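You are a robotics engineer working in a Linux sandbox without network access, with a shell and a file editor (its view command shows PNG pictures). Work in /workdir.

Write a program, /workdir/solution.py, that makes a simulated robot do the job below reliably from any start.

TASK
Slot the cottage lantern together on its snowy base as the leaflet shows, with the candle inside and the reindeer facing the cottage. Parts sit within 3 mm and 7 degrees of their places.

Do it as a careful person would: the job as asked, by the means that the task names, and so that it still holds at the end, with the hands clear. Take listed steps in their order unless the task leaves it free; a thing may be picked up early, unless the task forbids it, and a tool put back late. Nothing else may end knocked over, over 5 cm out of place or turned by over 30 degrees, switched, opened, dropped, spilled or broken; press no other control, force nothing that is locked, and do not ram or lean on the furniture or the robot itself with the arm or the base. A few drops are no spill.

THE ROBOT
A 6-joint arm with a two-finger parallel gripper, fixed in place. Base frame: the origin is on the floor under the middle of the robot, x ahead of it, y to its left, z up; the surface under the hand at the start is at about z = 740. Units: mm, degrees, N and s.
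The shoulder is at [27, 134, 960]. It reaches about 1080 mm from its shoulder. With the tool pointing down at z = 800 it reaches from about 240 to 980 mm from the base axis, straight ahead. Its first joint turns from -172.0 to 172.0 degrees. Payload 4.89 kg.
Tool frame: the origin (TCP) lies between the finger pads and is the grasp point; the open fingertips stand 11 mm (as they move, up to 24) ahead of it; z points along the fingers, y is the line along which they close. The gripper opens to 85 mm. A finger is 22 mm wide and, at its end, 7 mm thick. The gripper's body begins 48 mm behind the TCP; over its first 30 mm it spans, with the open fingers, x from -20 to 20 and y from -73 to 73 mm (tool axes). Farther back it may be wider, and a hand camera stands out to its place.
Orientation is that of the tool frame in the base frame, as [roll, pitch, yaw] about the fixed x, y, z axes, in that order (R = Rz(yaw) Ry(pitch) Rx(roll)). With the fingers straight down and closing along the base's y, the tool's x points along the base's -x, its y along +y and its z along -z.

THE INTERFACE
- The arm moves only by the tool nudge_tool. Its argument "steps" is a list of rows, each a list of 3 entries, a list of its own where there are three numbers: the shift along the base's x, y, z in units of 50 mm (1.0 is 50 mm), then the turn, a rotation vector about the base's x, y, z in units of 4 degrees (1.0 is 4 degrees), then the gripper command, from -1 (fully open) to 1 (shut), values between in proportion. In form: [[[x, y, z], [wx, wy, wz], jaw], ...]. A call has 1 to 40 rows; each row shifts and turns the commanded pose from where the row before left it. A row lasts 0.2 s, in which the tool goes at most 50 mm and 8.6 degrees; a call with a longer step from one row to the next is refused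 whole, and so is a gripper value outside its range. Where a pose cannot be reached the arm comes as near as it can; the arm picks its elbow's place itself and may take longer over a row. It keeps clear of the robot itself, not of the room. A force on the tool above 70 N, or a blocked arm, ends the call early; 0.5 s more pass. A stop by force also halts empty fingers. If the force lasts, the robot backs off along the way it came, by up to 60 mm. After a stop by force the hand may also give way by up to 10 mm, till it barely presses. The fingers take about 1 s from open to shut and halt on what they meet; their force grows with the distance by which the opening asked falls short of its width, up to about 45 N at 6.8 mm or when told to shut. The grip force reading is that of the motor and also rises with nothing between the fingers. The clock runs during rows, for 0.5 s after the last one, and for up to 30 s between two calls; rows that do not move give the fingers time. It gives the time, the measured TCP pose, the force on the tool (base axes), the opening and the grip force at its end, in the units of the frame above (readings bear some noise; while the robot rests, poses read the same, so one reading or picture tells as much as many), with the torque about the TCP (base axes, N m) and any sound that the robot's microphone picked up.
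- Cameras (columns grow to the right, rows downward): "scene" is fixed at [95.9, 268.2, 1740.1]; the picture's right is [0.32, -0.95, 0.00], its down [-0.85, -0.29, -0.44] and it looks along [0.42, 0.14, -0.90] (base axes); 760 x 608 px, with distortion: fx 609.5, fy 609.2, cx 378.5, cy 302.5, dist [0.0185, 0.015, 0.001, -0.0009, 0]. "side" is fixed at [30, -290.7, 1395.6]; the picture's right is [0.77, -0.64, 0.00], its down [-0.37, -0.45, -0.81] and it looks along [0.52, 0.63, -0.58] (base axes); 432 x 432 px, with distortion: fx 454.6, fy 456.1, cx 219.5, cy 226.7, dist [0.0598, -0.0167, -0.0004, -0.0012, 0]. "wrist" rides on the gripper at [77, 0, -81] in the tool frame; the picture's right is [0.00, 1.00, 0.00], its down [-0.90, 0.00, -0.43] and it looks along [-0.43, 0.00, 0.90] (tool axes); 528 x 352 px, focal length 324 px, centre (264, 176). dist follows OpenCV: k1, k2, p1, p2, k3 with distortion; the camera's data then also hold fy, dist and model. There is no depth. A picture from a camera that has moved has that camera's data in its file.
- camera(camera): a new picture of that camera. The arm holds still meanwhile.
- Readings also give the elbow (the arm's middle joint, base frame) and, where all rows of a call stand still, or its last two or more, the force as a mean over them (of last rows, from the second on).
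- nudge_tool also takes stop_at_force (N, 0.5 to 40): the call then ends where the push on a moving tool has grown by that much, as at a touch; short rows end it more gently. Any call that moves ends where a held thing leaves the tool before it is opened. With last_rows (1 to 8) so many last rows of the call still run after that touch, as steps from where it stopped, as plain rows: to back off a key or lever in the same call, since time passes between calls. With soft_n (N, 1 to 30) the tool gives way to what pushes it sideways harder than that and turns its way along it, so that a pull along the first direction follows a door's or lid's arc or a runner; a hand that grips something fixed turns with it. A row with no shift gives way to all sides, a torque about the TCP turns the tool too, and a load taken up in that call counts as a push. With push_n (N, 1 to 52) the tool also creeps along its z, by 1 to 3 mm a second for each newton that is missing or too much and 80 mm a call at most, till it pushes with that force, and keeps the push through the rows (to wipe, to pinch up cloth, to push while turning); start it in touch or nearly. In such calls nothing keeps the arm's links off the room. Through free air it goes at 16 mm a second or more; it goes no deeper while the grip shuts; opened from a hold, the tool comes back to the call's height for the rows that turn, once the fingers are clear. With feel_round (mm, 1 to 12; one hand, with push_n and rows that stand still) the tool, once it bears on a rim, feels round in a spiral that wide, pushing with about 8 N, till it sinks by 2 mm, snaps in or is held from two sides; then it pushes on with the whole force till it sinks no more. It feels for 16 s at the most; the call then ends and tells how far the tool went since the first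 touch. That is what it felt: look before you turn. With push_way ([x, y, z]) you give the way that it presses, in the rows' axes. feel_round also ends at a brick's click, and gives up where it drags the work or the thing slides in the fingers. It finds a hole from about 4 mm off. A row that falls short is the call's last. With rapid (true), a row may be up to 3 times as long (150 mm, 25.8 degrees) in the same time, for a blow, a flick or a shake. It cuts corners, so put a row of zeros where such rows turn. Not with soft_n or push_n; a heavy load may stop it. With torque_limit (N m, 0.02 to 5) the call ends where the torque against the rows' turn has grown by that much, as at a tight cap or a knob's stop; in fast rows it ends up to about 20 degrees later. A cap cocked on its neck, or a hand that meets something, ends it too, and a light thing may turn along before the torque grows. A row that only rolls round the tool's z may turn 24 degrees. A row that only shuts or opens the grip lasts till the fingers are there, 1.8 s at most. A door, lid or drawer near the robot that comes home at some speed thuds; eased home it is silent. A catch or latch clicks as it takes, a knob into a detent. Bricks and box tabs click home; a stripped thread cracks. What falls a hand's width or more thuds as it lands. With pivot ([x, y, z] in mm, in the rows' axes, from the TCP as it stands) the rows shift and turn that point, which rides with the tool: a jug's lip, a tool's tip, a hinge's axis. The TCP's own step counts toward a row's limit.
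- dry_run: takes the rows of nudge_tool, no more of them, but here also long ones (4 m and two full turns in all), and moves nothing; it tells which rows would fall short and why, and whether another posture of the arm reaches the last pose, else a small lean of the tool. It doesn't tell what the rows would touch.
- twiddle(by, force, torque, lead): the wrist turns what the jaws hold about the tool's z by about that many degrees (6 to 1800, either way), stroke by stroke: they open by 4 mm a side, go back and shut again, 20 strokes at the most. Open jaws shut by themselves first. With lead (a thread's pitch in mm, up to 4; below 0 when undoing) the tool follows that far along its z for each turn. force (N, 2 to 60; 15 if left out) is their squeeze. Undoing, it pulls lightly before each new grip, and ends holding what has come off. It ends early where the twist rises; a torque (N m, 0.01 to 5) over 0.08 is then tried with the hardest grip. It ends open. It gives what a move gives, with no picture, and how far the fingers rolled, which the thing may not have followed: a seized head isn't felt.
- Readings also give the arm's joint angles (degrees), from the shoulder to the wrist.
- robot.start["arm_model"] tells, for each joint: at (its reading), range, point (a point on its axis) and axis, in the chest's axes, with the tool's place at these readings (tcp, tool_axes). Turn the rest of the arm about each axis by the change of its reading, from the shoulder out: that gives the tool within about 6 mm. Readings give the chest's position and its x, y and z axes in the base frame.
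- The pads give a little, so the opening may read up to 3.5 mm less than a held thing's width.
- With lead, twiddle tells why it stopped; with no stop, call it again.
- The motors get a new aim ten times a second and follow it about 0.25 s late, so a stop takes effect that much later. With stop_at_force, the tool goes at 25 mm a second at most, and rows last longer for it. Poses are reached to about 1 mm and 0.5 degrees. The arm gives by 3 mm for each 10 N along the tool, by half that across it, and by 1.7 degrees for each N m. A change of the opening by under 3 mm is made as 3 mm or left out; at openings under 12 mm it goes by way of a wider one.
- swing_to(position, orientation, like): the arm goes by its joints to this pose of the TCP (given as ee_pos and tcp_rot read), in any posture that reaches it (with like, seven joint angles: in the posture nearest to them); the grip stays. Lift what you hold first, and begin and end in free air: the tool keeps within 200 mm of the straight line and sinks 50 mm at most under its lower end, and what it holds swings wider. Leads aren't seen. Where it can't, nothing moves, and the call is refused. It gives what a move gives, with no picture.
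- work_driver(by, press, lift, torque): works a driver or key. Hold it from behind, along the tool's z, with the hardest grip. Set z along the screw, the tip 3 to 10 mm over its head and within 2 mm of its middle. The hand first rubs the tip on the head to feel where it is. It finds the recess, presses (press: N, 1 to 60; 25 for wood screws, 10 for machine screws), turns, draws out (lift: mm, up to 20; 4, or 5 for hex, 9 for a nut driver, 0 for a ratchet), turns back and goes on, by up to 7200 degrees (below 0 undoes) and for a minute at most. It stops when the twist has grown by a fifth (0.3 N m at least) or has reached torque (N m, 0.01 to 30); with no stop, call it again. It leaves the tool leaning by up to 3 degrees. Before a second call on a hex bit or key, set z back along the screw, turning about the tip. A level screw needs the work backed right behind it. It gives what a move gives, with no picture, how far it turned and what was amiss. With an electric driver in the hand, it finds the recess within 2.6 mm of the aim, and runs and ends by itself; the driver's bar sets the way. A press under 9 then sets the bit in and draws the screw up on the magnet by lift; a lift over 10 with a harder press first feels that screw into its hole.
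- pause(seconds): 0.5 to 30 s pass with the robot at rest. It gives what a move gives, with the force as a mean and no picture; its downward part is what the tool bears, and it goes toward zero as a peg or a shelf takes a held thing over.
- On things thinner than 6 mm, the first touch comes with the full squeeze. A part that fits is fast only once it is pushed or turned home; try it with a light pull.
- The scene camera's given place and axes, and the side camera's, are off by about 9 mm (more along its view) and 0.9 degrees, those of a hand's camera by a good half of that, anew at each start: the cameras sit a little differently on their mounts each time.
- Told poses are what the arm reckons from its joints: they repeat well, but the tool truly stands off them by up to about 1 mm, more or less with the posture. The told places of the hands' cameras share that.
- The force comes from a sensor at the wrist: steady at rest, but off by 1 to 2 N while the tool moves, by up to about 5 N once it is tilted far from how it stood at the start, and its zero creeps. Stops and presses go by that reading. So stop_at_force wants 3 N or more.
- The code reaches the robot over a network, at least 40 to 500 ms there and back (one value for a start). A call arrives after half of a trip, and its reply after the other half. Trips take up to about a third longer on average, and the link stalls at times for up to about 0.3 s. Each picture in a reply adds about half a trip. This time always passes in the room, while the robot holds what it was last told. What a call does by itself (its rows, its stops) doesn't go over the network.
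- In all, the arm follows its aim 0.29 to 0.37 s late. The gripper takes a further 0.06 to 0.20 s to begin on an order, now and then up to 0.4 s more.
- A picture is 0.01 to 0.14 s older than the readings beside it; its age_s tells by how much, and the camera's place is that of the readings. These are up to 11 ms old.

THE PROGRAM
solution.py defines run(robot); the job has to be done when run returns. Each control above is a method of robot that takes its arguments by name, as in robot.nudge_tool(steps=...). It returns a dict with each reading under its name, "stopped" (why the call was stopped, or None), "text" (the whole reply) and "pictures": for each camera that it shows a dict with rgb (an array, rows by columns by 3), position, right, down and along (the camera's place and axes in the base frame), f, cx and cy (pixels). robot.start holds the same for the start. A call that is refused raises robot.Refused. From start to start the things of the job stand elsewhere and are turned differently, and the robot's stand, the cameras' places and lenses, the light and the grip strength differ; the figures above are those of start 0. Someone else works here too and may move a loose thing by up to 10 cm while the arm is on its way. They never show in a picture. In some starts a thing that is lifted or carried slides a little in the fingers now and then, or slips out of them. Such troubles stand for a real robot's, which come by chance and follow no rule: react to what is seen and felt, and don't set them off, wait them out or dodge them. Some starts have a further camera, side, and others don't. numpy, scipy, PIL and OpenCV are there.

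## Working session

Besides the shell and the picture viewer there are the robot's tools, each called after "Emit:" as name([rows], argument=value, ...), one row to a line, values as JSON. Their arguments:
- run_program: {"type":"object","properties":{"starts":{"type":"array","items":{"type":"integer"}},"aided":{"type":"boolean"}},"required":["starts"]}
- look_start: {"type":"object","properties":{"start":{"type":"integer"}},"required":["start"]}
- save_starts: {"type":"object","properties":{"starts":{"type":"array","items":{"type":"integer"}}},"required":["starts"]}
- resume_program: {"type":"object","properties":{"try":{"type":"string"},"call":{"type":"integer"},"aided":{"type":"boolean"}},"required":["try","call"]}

Start 0 reads:
clock: 0.0
ee_pos: [578.2, 265.5, 1070.5]
tcp_rot: [180.0, 0.0, 180.0]
force: [0.0, 0.0, 0.0]
ft_torque: [0.0, 0.0, 0.0]
width: 85.1
gripper_force: 0.0
joint angles: [13.8, 10.8, 0.0, 88.7, 99.6, 90.0, 13.8]
elbow: [136.0, 25.8, 1377.0]
chest position: [0.0, -0.0, 960.0]
chest axes: [[1.0, 0.0, 0.0], [0.0, 1.0, 0.0], [0.0, 0.0, 1.0]]
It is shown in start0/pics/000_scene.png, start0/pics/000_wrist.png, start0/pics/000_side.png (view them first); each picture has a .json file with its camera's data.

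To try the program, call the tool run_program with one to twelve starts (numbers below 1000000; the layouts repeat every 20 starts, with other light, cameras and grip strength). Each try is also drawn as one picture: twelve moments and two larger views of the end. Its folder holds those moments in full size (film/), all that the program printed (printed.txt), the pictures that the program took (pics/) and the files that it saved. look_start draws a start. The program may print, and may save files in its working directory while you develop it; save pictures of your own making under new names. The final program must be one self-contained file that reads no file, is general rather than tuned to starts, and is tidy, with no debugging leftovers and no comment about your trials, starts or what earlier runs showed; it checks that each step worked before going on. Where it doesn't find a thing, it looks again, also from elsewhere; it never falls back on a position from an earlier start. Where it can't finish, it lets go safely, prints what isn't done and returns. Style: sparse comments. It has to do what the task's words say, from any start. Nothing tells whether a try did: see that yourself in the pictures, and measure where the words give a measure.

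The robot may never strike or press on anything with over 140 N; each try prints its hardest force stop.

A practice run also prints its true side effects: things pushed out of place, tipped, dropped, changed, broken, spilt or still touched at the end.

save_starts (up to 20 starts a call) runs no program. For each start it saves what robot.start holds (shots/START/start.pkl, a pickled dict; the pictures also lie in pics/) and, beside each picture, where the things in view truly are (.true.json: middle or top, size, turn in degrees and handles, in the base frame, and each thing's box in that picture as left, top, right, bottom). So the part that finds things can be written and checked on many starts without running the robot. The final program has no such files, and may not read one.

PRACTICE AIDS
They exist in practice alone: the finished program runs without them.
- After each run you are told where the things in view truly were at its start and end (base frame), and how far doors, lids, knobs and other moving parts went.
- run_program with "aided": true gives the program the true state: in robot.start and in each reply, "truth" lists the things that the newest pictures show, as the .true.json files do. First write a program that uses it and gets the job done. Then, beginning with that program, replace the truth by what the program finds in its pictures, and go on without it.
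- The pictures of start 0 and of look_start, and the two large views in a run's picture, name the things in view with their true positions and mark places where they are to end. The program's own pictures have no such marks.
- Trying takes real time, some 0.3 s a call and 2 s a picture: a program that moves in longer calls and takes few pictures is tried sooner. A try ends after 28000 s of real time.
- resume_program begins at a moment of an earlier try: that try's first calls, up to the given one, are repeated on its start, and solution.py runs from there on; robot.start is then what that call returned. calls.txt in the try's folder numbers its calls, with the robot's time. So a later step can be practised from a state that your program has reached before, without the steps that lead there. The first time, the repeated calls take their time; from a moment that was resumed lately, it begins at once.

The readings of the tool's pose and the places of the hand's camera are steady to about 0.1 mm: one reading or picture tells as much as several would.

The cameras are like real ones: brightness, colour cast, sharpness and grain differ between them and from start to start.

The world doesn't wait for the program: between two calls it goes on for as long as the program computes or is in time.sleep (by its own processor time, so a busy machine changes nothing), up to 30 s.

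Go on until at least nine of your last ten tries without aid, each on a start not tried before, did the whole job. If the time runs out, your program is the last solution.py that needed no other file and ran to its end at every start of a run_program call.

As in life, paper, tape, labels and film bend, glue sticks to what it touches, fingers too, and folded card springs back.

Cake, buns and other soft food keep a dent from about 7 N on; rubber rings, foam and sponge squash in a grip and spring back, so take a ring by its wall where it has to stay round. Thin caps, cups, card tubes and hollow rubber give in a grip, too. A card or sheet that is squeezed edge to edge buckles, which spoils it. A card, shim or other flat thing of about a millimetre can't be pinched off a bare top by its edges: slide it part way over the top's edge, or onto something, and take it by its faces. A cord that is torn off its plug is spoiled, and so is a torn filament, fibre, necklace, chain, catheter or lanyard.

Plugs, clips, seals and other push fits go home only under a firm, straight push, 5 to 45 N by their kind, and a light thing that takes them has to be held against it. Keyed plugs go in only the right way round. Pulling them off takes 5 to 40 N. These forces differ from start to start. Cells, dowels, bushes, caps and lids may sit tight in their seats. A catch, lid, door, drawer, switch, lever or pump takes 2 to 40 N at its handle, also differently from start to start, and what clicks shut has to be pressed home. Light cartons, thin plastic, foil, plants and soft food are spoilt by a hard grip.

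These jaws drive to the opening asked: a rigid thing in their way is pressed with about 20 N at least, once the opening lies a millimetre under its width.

```bash
cd /workdir && ls -laR . | head -50 && cat start0/pics/*.json && nproc && free -g && python3 -c "import cv2, scipy, numpy; print(cv2.__version__, scipy.__version__, numpy.__version__)"
```

```text
.:
total 16
drwxr-xr-x  4 agent agent 4096 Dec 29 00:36 .
drwxr-xr-x 22 root  root  4096 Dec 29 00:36 ..
drwxr-xr-x  2 agent agent 4096 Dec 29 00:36 pics
drwxr-xr-x  3 agent agent 4096 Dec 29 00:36 start0

./pics:
total 8
drwxr-xr-x 2 agent agent 4096 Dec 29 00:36 .
drwxr-xr-x 4 agent agent 4096 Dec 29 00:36 ..

./start0:
total 12
drwxr-xr-x 3 agent agent 4096 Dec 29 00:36 .
drwxr-xr-x 4 agent agent 4096 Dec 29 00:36 ..
drwxr-xr-x 2 agent agent 4096 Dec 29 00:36 pics

./start0/pics:
total 1172
drwxr-xr-x 2 agent agent   4096 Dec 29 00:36 .
drwxr-xr-x 3 agent agent   4096 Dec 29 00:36 ..
-rw-r--r-- 1 agent agent    271 Jan  1  1970 000_scene.json
-rw-r--r-- 1 agent agent 582474 Jan  1  1970 000_scene.png
-rw-r--r-- 1 agent agent    275 Jan  1  1970 000_side.json
-rw-r--r-- 1 agent agent 278559 Jan  1  1970 000_side.png
-rw-r--r-- 1 agent agent    195 Jan  1  1970 000_wrist.json
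-rw-r--r-- 1 agent agent 311251 Jan  1  1970 000_wrist.png
{"position": [95.9, 268.2, 1740.1], "right": [0.3207, -0.9472, 0.0], "down": [-0.8495, -0.2876, -0.4423], "along": [0.4189, 0.1418, -0.8969], "f": 609.5, "cx": 378.5, "cy": 302.5, "fy": 609.2, "dist": [0.0185, 0.015, 0.001, -0.0009, 0], "model": "radial", "age_s": 0.022}{"position": [30.0, -290.7, 1395.6], "right": [0.7717, -0.636, 0.0], "down": [-0.3687, -0.4474, -0.8148], "along": [0.5182, 0.6288, -0.5797], "f": 454.6, "cx": 219.5, "cy": 226.7, "fy": 456.1, "dist": [0.0598, -0.0167, -0.0004, -0.0012, 0], "model": "radial", "age_s": 0.037}{"position": [500.9, 265.8, 1152.0], "right": [-0.0009, 1.0, -0.0005], "down": [0.9022, 0.0011, 0.4314], "along": [0.4314, -0.0001, -0.9022], "f": 323.7, "cx": 264.0, "cy": 176.0, "age_s": 0.033}2
               total        used        free      shared  buff/cache   available
Mem:               3           0           3           0           0           3
Swap:              0           0           0
4.12.0 1.16.1 2.3.5
```

View /workdir/start0/pics/000_scene.png

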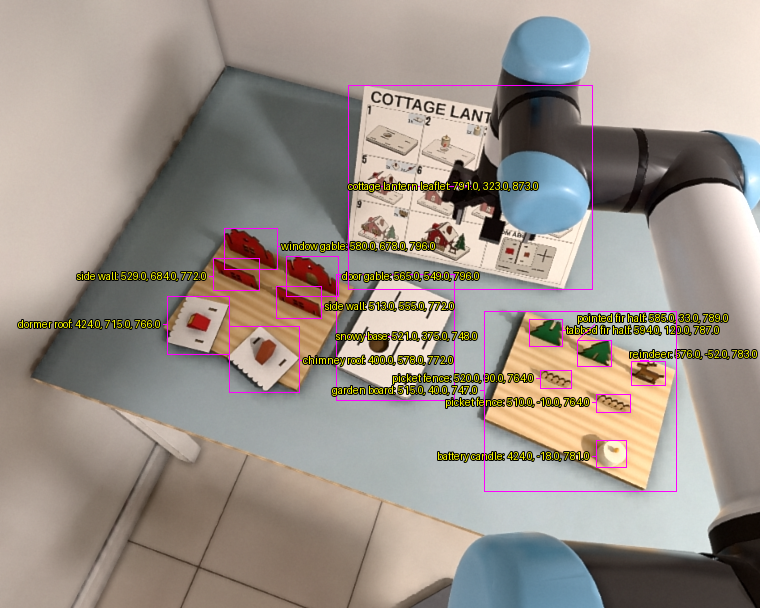

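View /workdir/start0/pics/000_wrist.png

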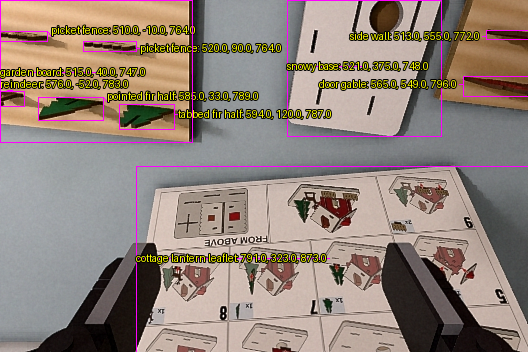

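View /workdir/start0/pics/000_side.png

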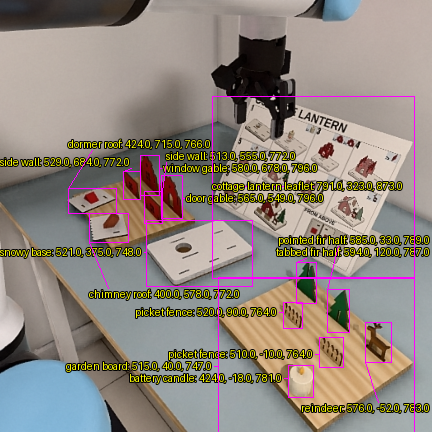

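Emit:
save_starts(starts=[0,1,2,3,4,5,6,7,8,9,10,11,12,13,14,15,16,17,18,19])

```text
shots/0: start.pkl, pics/000_scene.true.json, pics/000_wrist.true.json, pics/000_side.true.json
shots/1: start.pkl, pics/000_scene.true.json, pics/000_wrist.true.json, pics/000_side.true.json
shots/2: start.pkl, pics/000_scene.true.json, pics/000_wrist.true.json, pics/000_side.true.json
shots/3: start.pkl, pics/000_scene.true.json, pics/000_wrist.true.json, pics/000_side.true.json
shots/4: start.pkl, pics/000_scene.true.json, pics/000_wrist.true.json, pics/000_side.true.json
shots/5: start.pkl, pics/000_scene.true.json, pics/000_wrist.true.json, pics/000_side.true.json
shots/6: start.pkl, pics/000_scene.true.json, pics/000_wrist.true.json, pics/000_side.true.json
shots/7: start.pkl, pics/000_scene.true.json, pics/000_wrist.true.json, pics/000_side.true.json
shots/8: start.pkl, pics/000_scene.true.json, pics/000_wrist.true.json, pics/000_side.true.json
shots/9: start.pkl, pics/000_scene.true.json, pics/000_wrist.true.json, pics/000_side.true.json
shots/10: start.pkl, pics/000_scene.true.json, pics/000_wrist.true.json, pics/000_side.true.json
shots/11: start.pkl, pics/000_scene.true.json, pics/000_wrist.true.json, pics/000_side.true.json
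shots/12: start.pkl, pics/000_scene.true.json, pics/000_wrist.true.json, pics/000_side.true.json
shots/13: start.pkl, pics/000_scene.true.json, pics/000_wrist.true.json, pics/000_side.true.json
shots/14: start.pkl, pics/000_scene.true.json, pics/000_wrist.true.json, pics/000_side.true.json
shots/15: start.pkl, pics/000_scene.true.json, pics/000_wrist.true.json, pics/000_side.true.json
shots/16: start.pkl, pics/000_scene.true.json, pics/000_wrist.true.json, pics/000_side.true.json
shots/17: start.pkl, pics/000_scene.true.json, pics/000_wrist.true.json, pics/000_side.true.json
shots/18: start.pkl, pics/000_scene.true.json, pics/000_wrist.true.json, pics/000_side.true.json
shots/19: start.pkl, pics/000_scene.true.json, pics/000_wrist.true.json, pics/000_side.true.json
```

```bash
cd /workdir && ls -R shots/0 && cat shots/0/pics/000_scene.true.json; echo; python3 -c "
import pickle, pprint
d=pickle.load(open('shots/0/start.pkl','rb'))
for k,v in d.items():
    if k=='pictures':
        for c,p in v.items(): print(c,{a:(b if a!='rgb' else b.shape) for a,b in p.items()})
    else: print(k,':',v)
"
```

```text
shots/0:
pics
start.pkl

shots/0/pics:
000_scene.json
000_scene.png
000_scene.true.json
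000_side.json
000_side.png
000_side.true.json
000_wrist.json
000_wrist.png
000_wrist.true.json
{"time_s": 0.0, "things": [{"name": "snowy base", "centre": [521.0, 375.0, 748.0], "size": [204.0, 144.0, 16.0], "yaw": -8.0, "tilt": 0, "foot_top_z": [740.0, 756.0], "box": [336, 274, 454, 400]}, {"name": "battery candle", "centre": [424.0, -18.0, 781.0], "size": [36.0, 36.0, 52.0], "yaw": -146.0, "tilt": 0, "foot_top_z": [755.0, 807.0], "box": [596, 440, 626, 467]}, {"name": "door gable", "centre": [565.0, 549.0, 796.0], "size": [100.0, 4.0, 105.0], "yaw": -97.0, "tilt": 0, "foot_top_z": [744.0, 849.0], "box": [286, 256, 338, 296]}, {"name": "window gable", "centre": [580.0, 678.0, 796.0], "size": [100.0, 4.0, 105.0], "yaw": -97.0, "tilt": 0, "foot_top_z": [744.0, 849.0], "box": [224, 228, 277, 269]}, {"name": "side wall", "centre": [529.0, 684.0, 772.0], "size": [84.0, 4.0, 59.0], "yaw": -97.0, "tilt": 0, "foot_top_z": [743.0, 802.0], "box": [213, 258, 259, 290]}, {"name": "side wall", "centre": [513.0, 555.0, 772.0], "size": [84.0, 4.0, 59.0], "yaw": -97.0, "tilt": 0, "foot_top_z": [743.0, 802.0], "box": [276, 286, 321, 318]}, {"name": "dormer roof", "centre": [424.0, 715.0, 766.0], "size": [79.0, 96.0, 23.0], "yaw": -86.0, "tilt": 0, "foot_top_z": [755.0, 778.0], "box": [167, 296, 229, 354]}, {"name": "chimney roof", "centre": [400.0, 578.0, 772.0], "size": [79.0, 96.0, 35.0], "yaw": 158.0, "tilt": 0, "foot_top_z": [755.0, 790.0], "box": [229, 326, 299, 392]}, {"name": "tabbed fir half", "centre": [594.0, 120.0, 787.0], "size": [56.0, 4.0, 87.0], "yaw": -96.0, "tilt": 0, "foot_top_z": [744.0, 831.0], "box": [529, 319, 562, 346]}, {"name": "pointed fir half", "centre": [585.0, 33.0, 789.0], "size": [56.0, 4.0, 92.0], "yaw": -96.0, "tilt": 0, "foot_top_z": [743.0, 835.0], "box":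 [577, 340, 611, 366]}, {"name": "reindeer", "centre": [576.0, -52.0, 783.0], "size": [46.0, 4.0, 78.0], "yaw": -96.0, "tilt": 0, "foot_top_z": [744.0, 822.0], "box": [631, 361, 665, 385]}, {"name": "picket fence", "centre": [520.0, 90.0, 764.0], "size": [47.0, 4.0, 40.0], "yaw": -96.0, "tilt": 0, "foot_top_z": [744.0, 784.0], "box": [540, 370, 571, 388]}, {"name": "picket fence", "centre": [510.0, -10.0, 764.0], "size": [47.0, 4.0, 40.0], "yaw": -96.0, "tilt": 0, "foot_top_z": [744.0, 784.0], "box": [596, 394, 630, 412]}, {"name": "cottage lantern leaflet", "centre": [791.0, 323.0, 873.0], "size": [420.0, 193.0, 265.0], "yaw": -85.0, "tilt": 0, "foot_top_z": [740.0, 1005.0], "box": [348, 85, 592, 289]}, {"name": "garden board", "centre": [515.0, 40.0, 747.0], "size": [270.0, 220.0, 15.0], "yaw": -96.0, "tilt": 0, "foot_top_z": [740.0, 755.0], "box": [484, 311, 676, 491]}]}
stopped : None
text : clock: 0.0
ee_pos: [578.2, 265.5, 1070.5]
tcp_rot: [180.0, 0.0, 180.0]
force: [0.0, 0.0, 0.0]
ft_torque: [0.0, 0.0, 0.0]
width: 85.1
gripper_force: 0.0
joint angles: [13.8, 10.8, 0.0, 88.7, 99.6, 90.0, 13.8]
elbow: [136.0, 25.8, 1377.0]
chest position: [0.0, -0.0, 960.0]
chest axes: [[1.0, 0.0, 0.0], [0.0, 1.0, 0.0], [0.0, 0.0, 1.0]]
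clock : 0.0
ee_pos : [578.2, 265.5, 1070.5]
tcp_rot : [180.0, 0.0, 180.0]
force : [0.0, 0.0, 0.0]
ft_torque : [0.0, 0.0, 0.0]
width : 85.1
gripper_force : 0.0
joint angles : [13.8, 10.8, 0.0, 88.7, 99.6, 90.0, 13.8]
elbow : [136.0, 25.8, 1377.0]
chest position : [0.0, -0.0, 960.0]
chest axes : [[1.0, 0.0, 0.0], [0.0, 1.0, 0.0], [0.0, 0.0, 1.0]]
scene {'position': array([  95.9,  268.2, 1740.1]), 'right': array([ 0.3207, -0.9472,  0.    ]), 'down': array([-0.8495, -0.2876, -0.4423]), 'along': array([ 0.4189,  0.1418, -0.8969]), 'f': 609.5, 'cx': 378.5, 'cy': 302.5, 'fy': 609.2, 'dist': array([ 0.0185,  0.015 ,  0.001 , -0.0009,  0.    ]), 'model': 'radial', 'age_s': 0.022, 'rgb': (608, 760, 3)}
wrist {'position': array([ 500.9,  265.8, 1152. ]), 'right': array([-9.e-04,  1.e+00, -5.e-04]), 'down': array([0.9022, 0.0011, 0.4314]), 'along': array([ 4.314e-01, -1.000e-04, -9.022e-01]), 'f': 323.7, 'cx': 264.0, 'cy': 176.0, 'age_s': 0.033, 'rgb': (352, 528, 3)}
side {'position': array([  30. , -290.7, 1395.6]), 'right': array([ 0.7717, -0.636 ,  0.    ]), 'down': array([-0.3687, -0.4474, -0.8148]), 'along': array([ 0.5182,  0.6288, -0.5797]), 'f': 454.6, 'cx': 219.5, 'cy': 226.7, 'fy': 456.1, 'dist': array([ 0.0598, -0.0167, -0.0004, -0.0012,  0.    ]), 'model': 'radial', 'age_s': 0.037, 'rgb': (432, 432, 3)}
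arm_model : {'at': [13.82, 10.82, 0.0, 88.72, 99.57, 90.02, 13.79], 'range': [[-170.0, 170.0], [-95.0, 112.0], [0.0, 0.0], [2.0, 164.0], [-66.0, 273.0], [-170.0, 170.0], [-175.0, 175.0]], 'point': [[60.0, 0.0, 0.0], [27.0, 134.0, 0.0], [27.0, 134.0, 0.0], [135.8, 25.9, 417.4], [511.2, 118.2, 352.5], [480.8, 241.5, 352.5], [578.0, 265.4, 252.6]], 'axis': [[0.0, 0.0, 1.0], [-0.2389, 0.971, 0.0], [0.0, 0.0, 0.0], [-0.2389, 0.971, 0.0], [0.2389, -0.971, 0.0], [-0.971, -0.2389, -0.0007], [0.0007, -0.0001, -1.0]], 'slides': [False, False, False, False, False, False, False], 'tcp': [578.1, 265.4, 110.5], 'tool_axes': [[-1.0, -0.0005, -0.0007], [-0.0005, 1.0, -0.0001], [0.0007, -0.0001, -1.0]]}
```

Emit:
look_start(start=1)

```text
clock: 0.0
ee_pos: [558.9, 40.3, 1031.6]
tcp_rot: [-180.0, 0.0, -180.0]
force: [0.0, 0.0, 0.0]
ft_torque: [0.0, 0.0, 0.0]
width: 85.1
gripper_force: 0.1
joint angles: [-10.9, 0.9, 0.0, 105.6, 106.5, 90.0, -10.9]
elbow: [68.1, 5.9, 1384.9]
chest position: [-0.1, -0.1, 960.0]
chest axes: [[1.0, 0.0, 0.0], [0.0, 1.0, 0.0], [0.0, 0.0, 1.0]]
pictures: runs/002_start1/pics/000_scene.png, runs/002_start1/pics/000_wrist.png, runs/002_start1/pics/000_side.png
```

View /workdir/runs/002_start1/pics/000_scene.png

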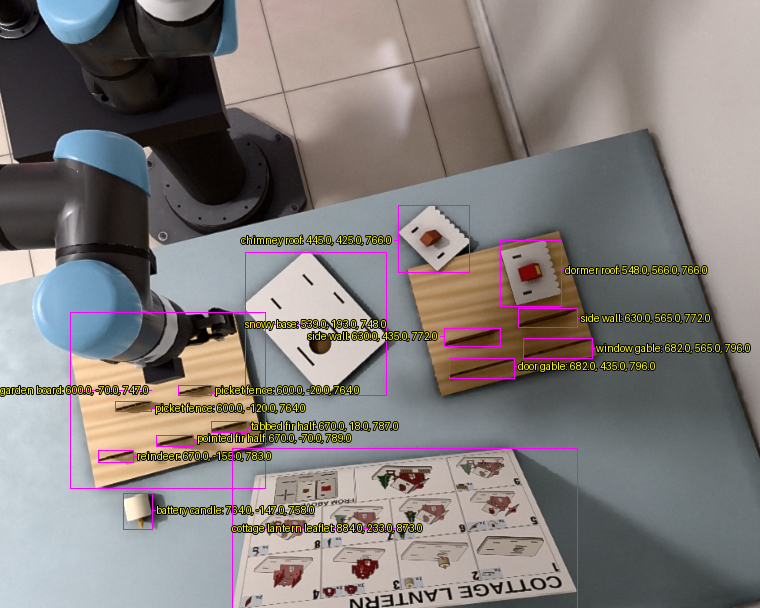

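```bash
cd /workdir && python3 -c "
import json,pickle,numpy as np
from PIL import Image
for s in range(20):
    d=pickle.load(open(f'shots/{s}/start.pkl','rb'))
    print('---',s,d['ee_pos'],d['tcp_rot'],d['chest position'],{c:(p['rgb'].shape,np.round(p['position']).tolist(),p['f']) for c,p in d['pictures'].items()})
    T={}
    for c in ['scene','side','wrist']:
        try:
            for t in json.load(open(f'shots/{s}/pics/000_{c}.true.json'))['things']:
                T[(t['name'],tuple(t['centre']))]=t
        except Exception as e: pass
    print('; '.join(f\"{t['name'][:9]} {[int(x) for x in t['centre']]} {int(t['yaw'])}\" for t in T.values()))
    if s<3: print([ (t['name'],t['size']) for t in T.values()])
"

```

```text
--- 0 [578.2, 265.5, 1070.5] [180.0, 0.0, 180.0] [0.0, -0.0, 960.0] {'scene': ((608, 760, 3), [96.0, 268.0, 1740.0], 609.5), 'wrist': ((352, 528, 3), [501.0, 266.0, 1152.0], 323.7), 'side': ((432, 432, 3), [30.0, -291.0, 1396.0], 454.6)}
snowy bas [521, 375, 748] -8; battery c [424, -18, 781] -146; door gabl [565, 549, 796] -97; window ga [580, 678, 796] -97; side wall [529, 684, 772] -97; side wall [513, 555, 772] -97; dormer ro [424, 715, 766] -86; chimney r [400, 578, 772] 158; tabbed fi [594, 120, 787] -96; pointed f [585, 33, 789] -96; reindeer [576, -52, 783] -96; picket fe [520, 90, 764] -96; picket fe [510, -10, 764] -96; cottage l [791, 323, 873] -85; garden bo [515, 40, 747] -96
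[('snowy base', [204.0, 144.0, 16.0]), ('battery candle', [36.0, 36.0, 52.0]), ('door gable', [100.0, 4.0, 105.0]), ('window gable', [100.0, 4.0, 105.0]), ('side wall', [84.0, 4.0, 59.0]), ('side wall', [84.0, 4.0, 59.0]), ('dormer roof', [79.0, 96.0, 23.0]), ('chimney roof', [79.0, 96.0, 35.0]), ('tabbed fir half', [56.0, 4.0, 87.0]), ('pointed fir half', [56.0, 4.0, 92.0]), ('reindeer', [46.0, 4.0, 78.0]), ('picket fence', [47.0, 4.0, 40.0]), ('picket fence', [47.0, 4.0, 40.0]), ('cottage lantern leaflet', [420.0, 193.0, 265.0]), ('garden board', [270.0, 220.0, 15.0])]
--- 1 [558.9, 40.3, 1031.6] [-180.0, 0.0, -180.0] [-0.1, -0.1, 960.0] {'scene': ((608, 760, 3), [680.0, 232.0, 1830.0], 652.3), 'wrist': ((352, 528, 3), [482.0, 40.0, 1113.0], 323.7), 'side': ((432, 432, 3), [47.0, -411.0, 1359.0], 370.3)}
snowy bas [539, 193, 748] -152; battery c [764, -147, 758] -89; door gabl [682, 435, 796] -90; window ga [682, 565, 796] -90; side wall [630, 565, 772] -90; side wall [630, 435, 772] -90; dormer ro [548, 566, 766] -90; chimney r [445, 425, 766] 118; tabbed fi [670, 18, 787] -90; pointed f [670, -70, 789] -90; reindeer [670, -155, 783] -90; picket fe [600, -20, 764] -90; picket fe [600, -120, 764] -90; garden bo [600, -70, 747] -90; cottage l [884, 233, 873] -99
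[('snowy base', [204.0, 144.0, 16.0]), ('battery candle', [36.0, 36.0, 52.0]), ('door gable', [100.0, 4.0, 105.0]), ('window gable', [100.0, 4.0, 105.0]), ('side wall', [84.0, 4.0, 59.0]), ('side wall', [84.0, 4.0, 59.0]), ('dormer roof', [79.0, 96.0, 23.0]), ('chimney roof', [79.0, 96.0, 35.0]), ('tabbed fir half', [56.0, 4.0, 87.0]), ('pointed fir half', [56.0, 4.0, 92.0]), ('reindeer', [46.0, 4.0, 78.0]), ('picket fence', [47.0, 4.0, 40.0]), ('picket fence', [47.0, 4.0, 40.0]), ('garden board', [270.0, 220.0, 15.0]), ('cottage lantern leaflet', [420.0, 193.0, 265.0])]
--- 2 [609.5, -86.8, 991.9] [-180.0, 0.0, 180.0] [-0.2, 0.1, 960.0] {'scene': ((608, 760, 3), [273.0, 402.0, 1823.0], 624.4), 'wrist': ((352, 528, 3), [532.0, -87.0, 1073.0], 323.7), 'side': ((432, 432, 3), [900.0, -154.0, 1597.0], 378.5)}
snowy bas [570, 295, 748] -9; battery c [711, -37, 758] -100; door gabl [634, 585, 796] -79; window ga [610, 713, 796] -79; side wall [559, 703, 772] -79; side wall [582, 576, 772] -79; dormer ro [442, 703, 766] 83; chimney r [413, 547, 766] -4; tabbed fi [630, 96, 787] -94; pointed f [624, 8, 789] -94; reindeer [618, -77, 783] -94; picket fe [558, 63, 764] -94; picket fe [551, -37, 764] -94; garden bo [554, 13, 747] -94
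[('snowy base', [204.0, 144.0, 16.0]), ('battery candle', [36.0, 36.0, 52.0]), ('door gable', [100.0, 4.0, 105.0]), ('window gable', [100.0, 4.0, 105.0]), ('side wall', [84.0, 4.0, 59.0]), ('side wall', [84.0, 4.0, 59.0]), ('dormer roof', [79.0, 96.0, 23.0]), ('chimney roof', [79.0, 96.0, 35.0]), ('tabbed fir half', [56.0, 4.0, 87.0]), ('pointed fir half', [56.0, 4.0, 92.0]), ('reindeer', [46.0, 4.0, 78.0]), ('picket fence', [47.0, 4.0, 40.0]), ('picket fence', [47.0, 4.0, 40.0]), ('garden board', [270.0, 220.0, 15.0])]
--- 3 [476.8, -40.0, 979.5] [180.0, -0.1, -179.9] [0.1, 0.0, 960.1] {'scene': ((608, 760, 3), [420.0, 268.0, 1804.0], 672.4), 'wrist': ((352, 528, 3), [400.0, -41.0, 1061.0], 323.7), 'side': ((432, 432, 3), [458.0, -365.0, 1579.0], 422.6)}
snowy bas [661, 195, 748] -60; battery c [511, -101, 766] 15; door gabl [732, 435, 796] -90; window ga [732, 565, 796] -90; side wall [680, 565, 772] -90; side wall [680, 435, 772] -90; dormer ro [603, 600, 766] -145; chimney r [501, 431, 766] 31; tabbed fi [755, 2, 787] -89; pointed f [756, -86, 789] -89; reindeer [758, -171, 783] -89; picket fe [686, -37, 764] -89; picket fe [687, -137, 764] -89; garden bo [686, -87, 747] -89
--- 4 [452.3, 288.2, 986.2] [180.0, 0.0, 179.9] [-0.0, -0.1, 959.9] {'scene': ((608, 760, 3), [642.0, 546.0, 1787.0], 624.6), 'wrist': ((352, 528, 3), [376.0, 288.0, 1068.0], 323.7), 'side': ((432, 432, 3), [70.0, -276.0, 1421.0], 397.2)}
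snowy bas [435, 373, 748] -30; battery c [363, 55, 766] 172; door gabl [574, 641, 796] -82; window ga [556, 770, 796] -82; side wall [504, 763, 772] -82; side wall [522, 634, 772] -82; dormer ro [396, 730, 766] -91; chimney r [395, 591, 772] -150; tabbed fi [595, 181, 787] -91; pointed f [594, 93, 789] -91; reindeer [592, 8, 783] -91; picket fe [525, 145, 764] -91; picket fe [523, 45, 764] -91; garden bo [524, 95, 747] -91; cottage l [765, 341, 873] -91
--- 5 [559.9, -24.4, 1037.2] [-180.0, 0.0, 180.0] [-0.1, 0.2, 960.0] {'scene': ((608, 760, 3), [261.0, 258.0, 1830.0], 605.5), 'wrist': ((352, 528, 3), [483.0, -25.0, 1119.0], 323.7), 'side': ((432, 432, 3), [796.0, 810.0, 1660.0], 370.0)}
snowy bas [569, 296, 748] 12; battery c [559, -89, 781] -153; door gabl [614, 552, 796] -88; window ga [609, 682, 796] -88; side wall [557, 680, 772] -88; side wall [562, 550, 772] -88; dormer ro [452, 664, 766] -7; chimney r [490, 538, 772] -2; tabbed fi [620, 118, 787] -90; pointed f [620, 30, 789] -90; reindeer [620, -55, 783] -90; picket fe [550, 80, 764] -90; picket fe [550, -20, 764] -90; garden bo [550, 30, 747] -90
--- 6 [429.5, -99.7, 1018.9] [179.9, 0.1, -179.7] [0.0, -0.2, 960.0] {'scene': ((608, 760, 3), [564.0, 382.0, 1832.0], 465.7), 'wrist': ((352, 528, 3), [353.0, -100.0, 1100.0], 323.7), 'side': ((432, 432, 3), [448.0, -223.0, 1645.0], 376.9)}
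snowy bas [629, 248, 748] 179; battery c [549, -98, 781] -178; door gabl [728, 539, 796] -86; window ga [720, 669, 796] -86; side wall [668, 665, 772] -86; side wall [676, 536, 772] -86; dormer ro [545, 694, 766] -69; chimney r [551, 512, 772] 112; tabbed fi [709, 93, 787] -84; pointed f [717, 5, 789] -84; reindeer [726, -80, 783] -84; picket fe [643, 48, 764] -84; picket fe [653, -52, 764] -84; garden bo [648, -2, 747] -84
--- 7 [461.7, -151.9, 1002.8] [-179.9, 0.1, -180.0] [0.0, 0.1, 960.2] {'scene': ((608, 760, 3), [425.0, 482.0, 1829.0], 534.2), 'wrist': ((352, 528, 3), [384.0, -152.0, 1084.0], 323.7), 'side': ((432, 432, 3), [451.0, -436.0, 1586.0], 435.1)}
snowy bas [625, 182, 748] 156; battery c [860, -172, 758] 92; door gabl [782, 492, 796] -82; window ga [764, 620, 796] -82; side wall [712, 613, 772] -82; side wall [730, 484, 772] -82; dormer ro [603, 583, 766] -126; chimney r [649, 472, 772] -82; tabbed fi [760, -3, 787] -88; pointed f [762, -91, 789] -88; reindeer [764, -176, 783] -88; picket fe [691, -43, 764] -88; picket fe [693, -143, 764] -88; garden bo [692, -93, 747] -88
--- 8 [541.4, -291.9, 1018.4] [180.0, 0.0, 180.0] [-0.0, 0.0, 960.0] {'scene': ((608, 760, 3), [816.0, 164.0, 1822.0], 606.0), 'wrist': ((352, 528, 3), [465.0, -292.0, 1100.0], 323.7), 'side': ((432, 432, 3), [237.0, 499.0, 1642.0], 356.9)}
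snowy bas [698, 165, 748] 107; battery c [735, -166, 781] -9; door gabl [764, 388, 796] -92; window ga [768, 517, 796] -92; side wall [716, 519, 772] -92; side wall [712, 389, 772] -92; dormer ro [612, 530, 766] -103; chimney r [630, 391, 772] -92; tabbed fi [788, -46, 787] -100; pointed f [773, -133, 789] -100; reindeer [759, -217, 783] -100; picket fe [713, -72, 764] -100; picket fe [696, -171, 764] -100; garden bo [704, -121, 747] -100
--- 9 [485.1, 366.5, 992.2] [-180.0, 0.0, 180.0] [-0.0, -0.0, 960.0] {'scene': ((608, 760, 3), [406.0, -641.0, 1299.0], 280.8), 'wrist': ((352, 528, 3), [408.0, 367.0, 1074.0], 323.7), 'side': ((432, 432, 3), [893.0, -668.0, 1640.0], 594.7)}
snowy bas [463, 347, 748] -81; battery c [507, 19, 781] -85; door gabl [636, 594, 796] -88; window ga [633, 724, 796] -88; side wall [581, 723, 772] -88; side wall [584, 593, 772] -88; dormer ro [462, 752, 766] -139; chimney r [400, 585, 765] -5; tabbed fi [648, 140, 787] -95; pointed f [641, 52, 789] -95; reindeer [635, -33, 783] -95; picket fe [576, 107, 764] -95; picket fe [568, 8, 764] -95; wall boar [552, 657, 747] -88; garden bo [572, 57, 747] -95; cottage l [876, 398, 873] -108
--- 10 [593.2, -182.9, 991.2] [-180.0, 0.0, -179.9] [-0.0, 0.0, 959.9] {'scene': ((608, 760, 3), [248.0, 316.0, 1855.0], 614.6), 'wrist': ((352, 528, 3), [516.0, -183.0, 1073.0], 323.7), 'side': ((432, 432, 3), [913.0, -290.0, 1618.0], 414.3)}
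snowy bas [539, 266, 748] 45; battery c [647, -125, 781] 154; door gabl [632, 485, 796] -90; window ga [632, 615, 796] -90; side wall [580, 615, 772] -90; side wall [580, 485, 772] -90; dormer ro [486, 650, 766] 18; chimney r [395, 470, 757] -177; tabbed fi [608, 64, 787] -90; pointed f [608, -24, 789] -90; reindeer [608, -109, 783] -90; picket fe [538, 26, 764] -90; picket fe [538, -74, 764] -90; garden bo [538, -24, 747] -90
--- 11 [432.7, 220.2, 1073.0] [180.0, 0.1, -179.9] [-0.0, -0.1, 959.9] {'scene': ((608, 760, 3), [630.0, 326.0, 1810.0], 656.7), 'wrist': ((352, 528, 3), [355.0, 220.0, 1154.0], 323.7), 'side': ((432, 432, 3), [6.0, -704.0, 1534.0], 594.7)}
snowy bas [517, 319, 748] -22; battery c [343, 16, 766] 3; door gabl [585, 575, 796] -80; window ga [562, 703, 796] -80; side wall [511, 694, 772] -80; side wall [534, 566, 772] -80; dormer ro [390, 652, 766] -77; chimney r [454, 550, 772] -80; tabbed fi [589, 102, 787] -88; pointed f [592, 14, 789] -88; reindeer [595, -71, 783] -88; picket fe [520, 61, 764] -88; picket fe [524, -39, 764] -88; garden bo [522, 11, 747] -88; cottage l [765, 359, 873] -91
--- 12 [539.2, 141.5, 1074.7] [180.0, 0.0, 180.0] [0.1, -0.2, 960.1] {'scene': ((608, 760, 3), [165.0, 343.0, 1819.0], 667.9), 'wrist': ((352, 528, 3), [462.0, 141.0, 1156.0], 323.7), 'side': ((432, 432, 3), [-180.0, -565.0, 1639.0], 594.7)}
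snowy bas [497, 295, 748] 25; battery c [441, -52, 781] -167; door gabl [582, 535, 796] -90; window ga [582, 665, 796] -90; side wall [530, 665, 772] -90; side wall [530, 535, 772] -90; dormer ro [356, 672, 761] 51; chimney r [405, 513, 772] -165; tabbed fi [610, 89, 787] -102; pointed f [592, 3, 789] -102; reindeer [575, -80, 783] -102; picket fe [534, 66, 764] -102; picket fe [514, -32, 764] -102; garden bo [524, 17, 747] -102; cottage l [804, 247, 873] -96
--- 13 [537.0, -103.0, 1076.4] [-180.0, 0.0, -180.0] [0.1, 0.0, 960.0] {'scene': ((608, 760, 3), [294.0, 306.0, 1812.0], 635.5), 'wrist': ((352, 528, 3), [461.0, -103.0, 1158.0], 323.7), 'side': ((432, 432, 3), [-131.0, 641.0, 1371.0], 419.1)}
snowy bas [576, 132, 748] -171; battery c [743, -212, 766] -116; door gabl [682, 385, 796] -90; window ga [682, 515, 796] -90; side wall [630, 515, 772] -90; side wall [630, 385, 772] -90; dormer ro [515, 549, 766] 154; chimney r [537, 410, 772] 119; tabbed fi [666, -24, 787] -91; pointed f [664, -112, 789] -91; reindeer [662, -197, 783] -91; picket fe [595, -61, 764] -91; picket fe [593, -161, 764] -91; garden bo [594, -111, 747] -91
--- 14 [448.9, -74.9, 1010.5] [-179.9, 0.1, -179.8] [0.2, 0.1, 960.1] {'scene': ((608, 760, 3), [351.0, 77.0, 1786.0], 619.5), 'wrist': ((352, 528, 3), [372.0, -75.0, 1092.0], 323.7), 'side': ((432, 432, 3), [516.0, -1165.0, 1765.0], 594.7)}
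snowy bas [599, 219, 748] 3; battery c [593, -86, 781] 40; door gabl [720, 532, 796] -93; window ga [727, 662, 796] -93; side wall [675, 665, 772] -93; side wall [668, 535, 772] -93; dormer ro [597, 654, 766] -29; chimney r [586, 538, 772] -93; tabbed fi [737, 37, 787] -96; pointed f [727, -50, 789] -96; reindeer [718, -135, 783] -96; picket fe [663, 7, 764] -96; picket fe [652, -92, 764] -96; garden bo [658, -43, 747] -96
--- 15 [452.0, -42.7, 1036.6] [180.0, 0.1, -179.9] [-0.2, -0.0, 959.8] {'scene': ((608, 760, 3), [357.0, 425.0, 1823.0], 490.8), 'wrist': ((352, 528, 3), [375.0, -43.0, 1118.0], 323.7), 'side': ((432, 432, 3), [958.0, -101.0, 1688.0], 418.2)}
snowy bas [519, 257, 748] -18; battery c [683, -123, 766] 51; door gabl [615, 451, 796] -87; window ga [610, 581, 796] -87; side wall [558, 579, 772] -87; side wall [563, 449, 772] -87; dormer ro [476, 576, 766] -87; chimney r [496, 475, 772] -81; tabbed fi [619, -10, 787] -92; pointed f [616, -97, 789] -92; reindeer [613, -182, 783] -92; picket fe [548, -45, 764] -92; picket fe [545, -145, 764] -92; garden bo [546, -95, 747] -92
--- 16 [271.6, 536.0, 1062.6] [-180.0, -0.1, -180.0] [0.1, 0.0, 960.0] {'scene': ((608, 760, 3), [348.0, 54.0, 1769.0], 620.4), 'wrist': ((352, 528, 3), [195.0, 536.0, 1144.0], 323.7), 'side': ((432, 432, 3), [80.0, -903.0, 2025.0], 594.7)}
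snowy bas [565, 216, 748] 67; battery c [515, -179, 781] -67; door gabl [677, 439, 796] -89; window ga [674, 569, 796] -89; side wall [622, 568, 772] -89; side wall [625, 438, 772] -89; dormer ro [491, 561, 766] -176; chimney r [488, 446, 772] -5; tabbed fi [671, 14, 787] -91; pointed f [670, -74, 789] -91; reindeer [668, -159, 783] -91; picket fe [600, -23, 764] -91; picket fe [599, -123, 764] -91
--- 17 [153.4, 549.3, 994.4] [179.9, -0.1, 180.0] [0.1, 0.0, 959.9] {'scene': ((608, 760, 3), [321.0, 258.0, 1849.0], 612.1), 'wrist': ((352, 528, 3), [77.0, 549.0, 1076.0], 323.7), 'side': ((432, 432, 3), [25.0, -343.0, 1384.0], 387.4)}
snowy bas [566, 342, 748] 178; battery c [532, -70, 781] -120; door gabl [671, 562, 796] -94; window ga [681, 691, 796] -94; side wall [629, 695, 772] -94; side wall [619, 566, 772] -94; dormer ro [473, 701, 762] 180; chimney r [518, 564, 772] -144; tabbed fi [674, 132, 787] -89; pointed f [675, 44, 789] -89; reindeer [677, -41, 783] -89; picket fe [604, 93, 764] -89; picket fe [606, -7, 764] -89
--- 18 [588.1, 15.0, 1019.5] [180.0, -0.1, 180.0] [0.1, 0.1, 960.0] {'scene': ((608, 760, 3), [271.0, 326.0, 1811.0], 631.6), 'wrist': ((352, 528, 3), [512.0, 15.0, 1101.0], 323.7), 'side': ((432, 432, 3), [908.0, -399.0, 1933.0], 538.1)}
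snowy bas [549, 261, 748] -152; battery c [705, -114, 758] -89; door gabl [624, 508, 796] -93; window ga [631, 638, 796] -93; side wall [579, 641, 772] -93; side wall [572, 511, 772] -93; dormer ro [490, 659, 766] -112; chimney r [447, 517, 772] -34; tabbed fi [622, 74, 787] -93; pointed f [618, -14, 789] -93; reindeer [614, -99, 783] -93; picket fe [550, 39, 764] -93; picket fe [546, -61, 764] -93; garden bo [548, -11, 747] -93; cottage l [868, 260, 873] -71
--- 19 [525.2, 195.7, 1037.6] [-180.0, 0.0, -180.0] [-0.1, 0.1, 960.2] {'scene': ((608, 760, 3), [647.0, 225.0, 1784.0], 519.2), 'wrist': ((352, 528, 3), [449.0, 196.0, 1119.0], 323.7), 'side': ((432, 432, 3), [266.0, 726.0, 1630.0], 430.5)}
snowy bas [567, 298, 748] -2; battery c [407, -39, 766] -146; door gabl [627, 505, 796] -87; window ga [620, 635, 796] -87; side wall [568, 632, 772] -87; side wall [575, 503, 772] -87; dormer ro [499, 622, 766] 170; chimney r [395, 494, 766] 93; tabbed fi [651, 72, 787] -95; pointed f [643, -15, 789] -95; reindeer [635, -100, 783] -95; picket fe [577, 41, 764] -95; picket fe [569, -59, 764] -95; garden bo [573, -9, 747] -95; cottage l [877, 221, 873] -87
```

```bash
cd /workdir && mkdir -p v && python3 -c "
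import pickle,numpy as np
from PIL import Image, ImageDraw
for g in range(5):
    im=Image.new('RGB',(1520,1216))
    for i in range(4):
        s=g*4+i
        d=pickle.load(open(f'shots/{s}/start.pkl','rb'))
        a=Image.fromarray(d['pictures']['scene']['rgb']); ImageDraw.Draw(a).text((5,5),str(s),fill=(255,255,0))
        im.paste(a,((i%2)*760,(i//2)*608))
    im.save(f'v/scenes{g}.jpg',quality=90)
"

```

```text
(no output)
```

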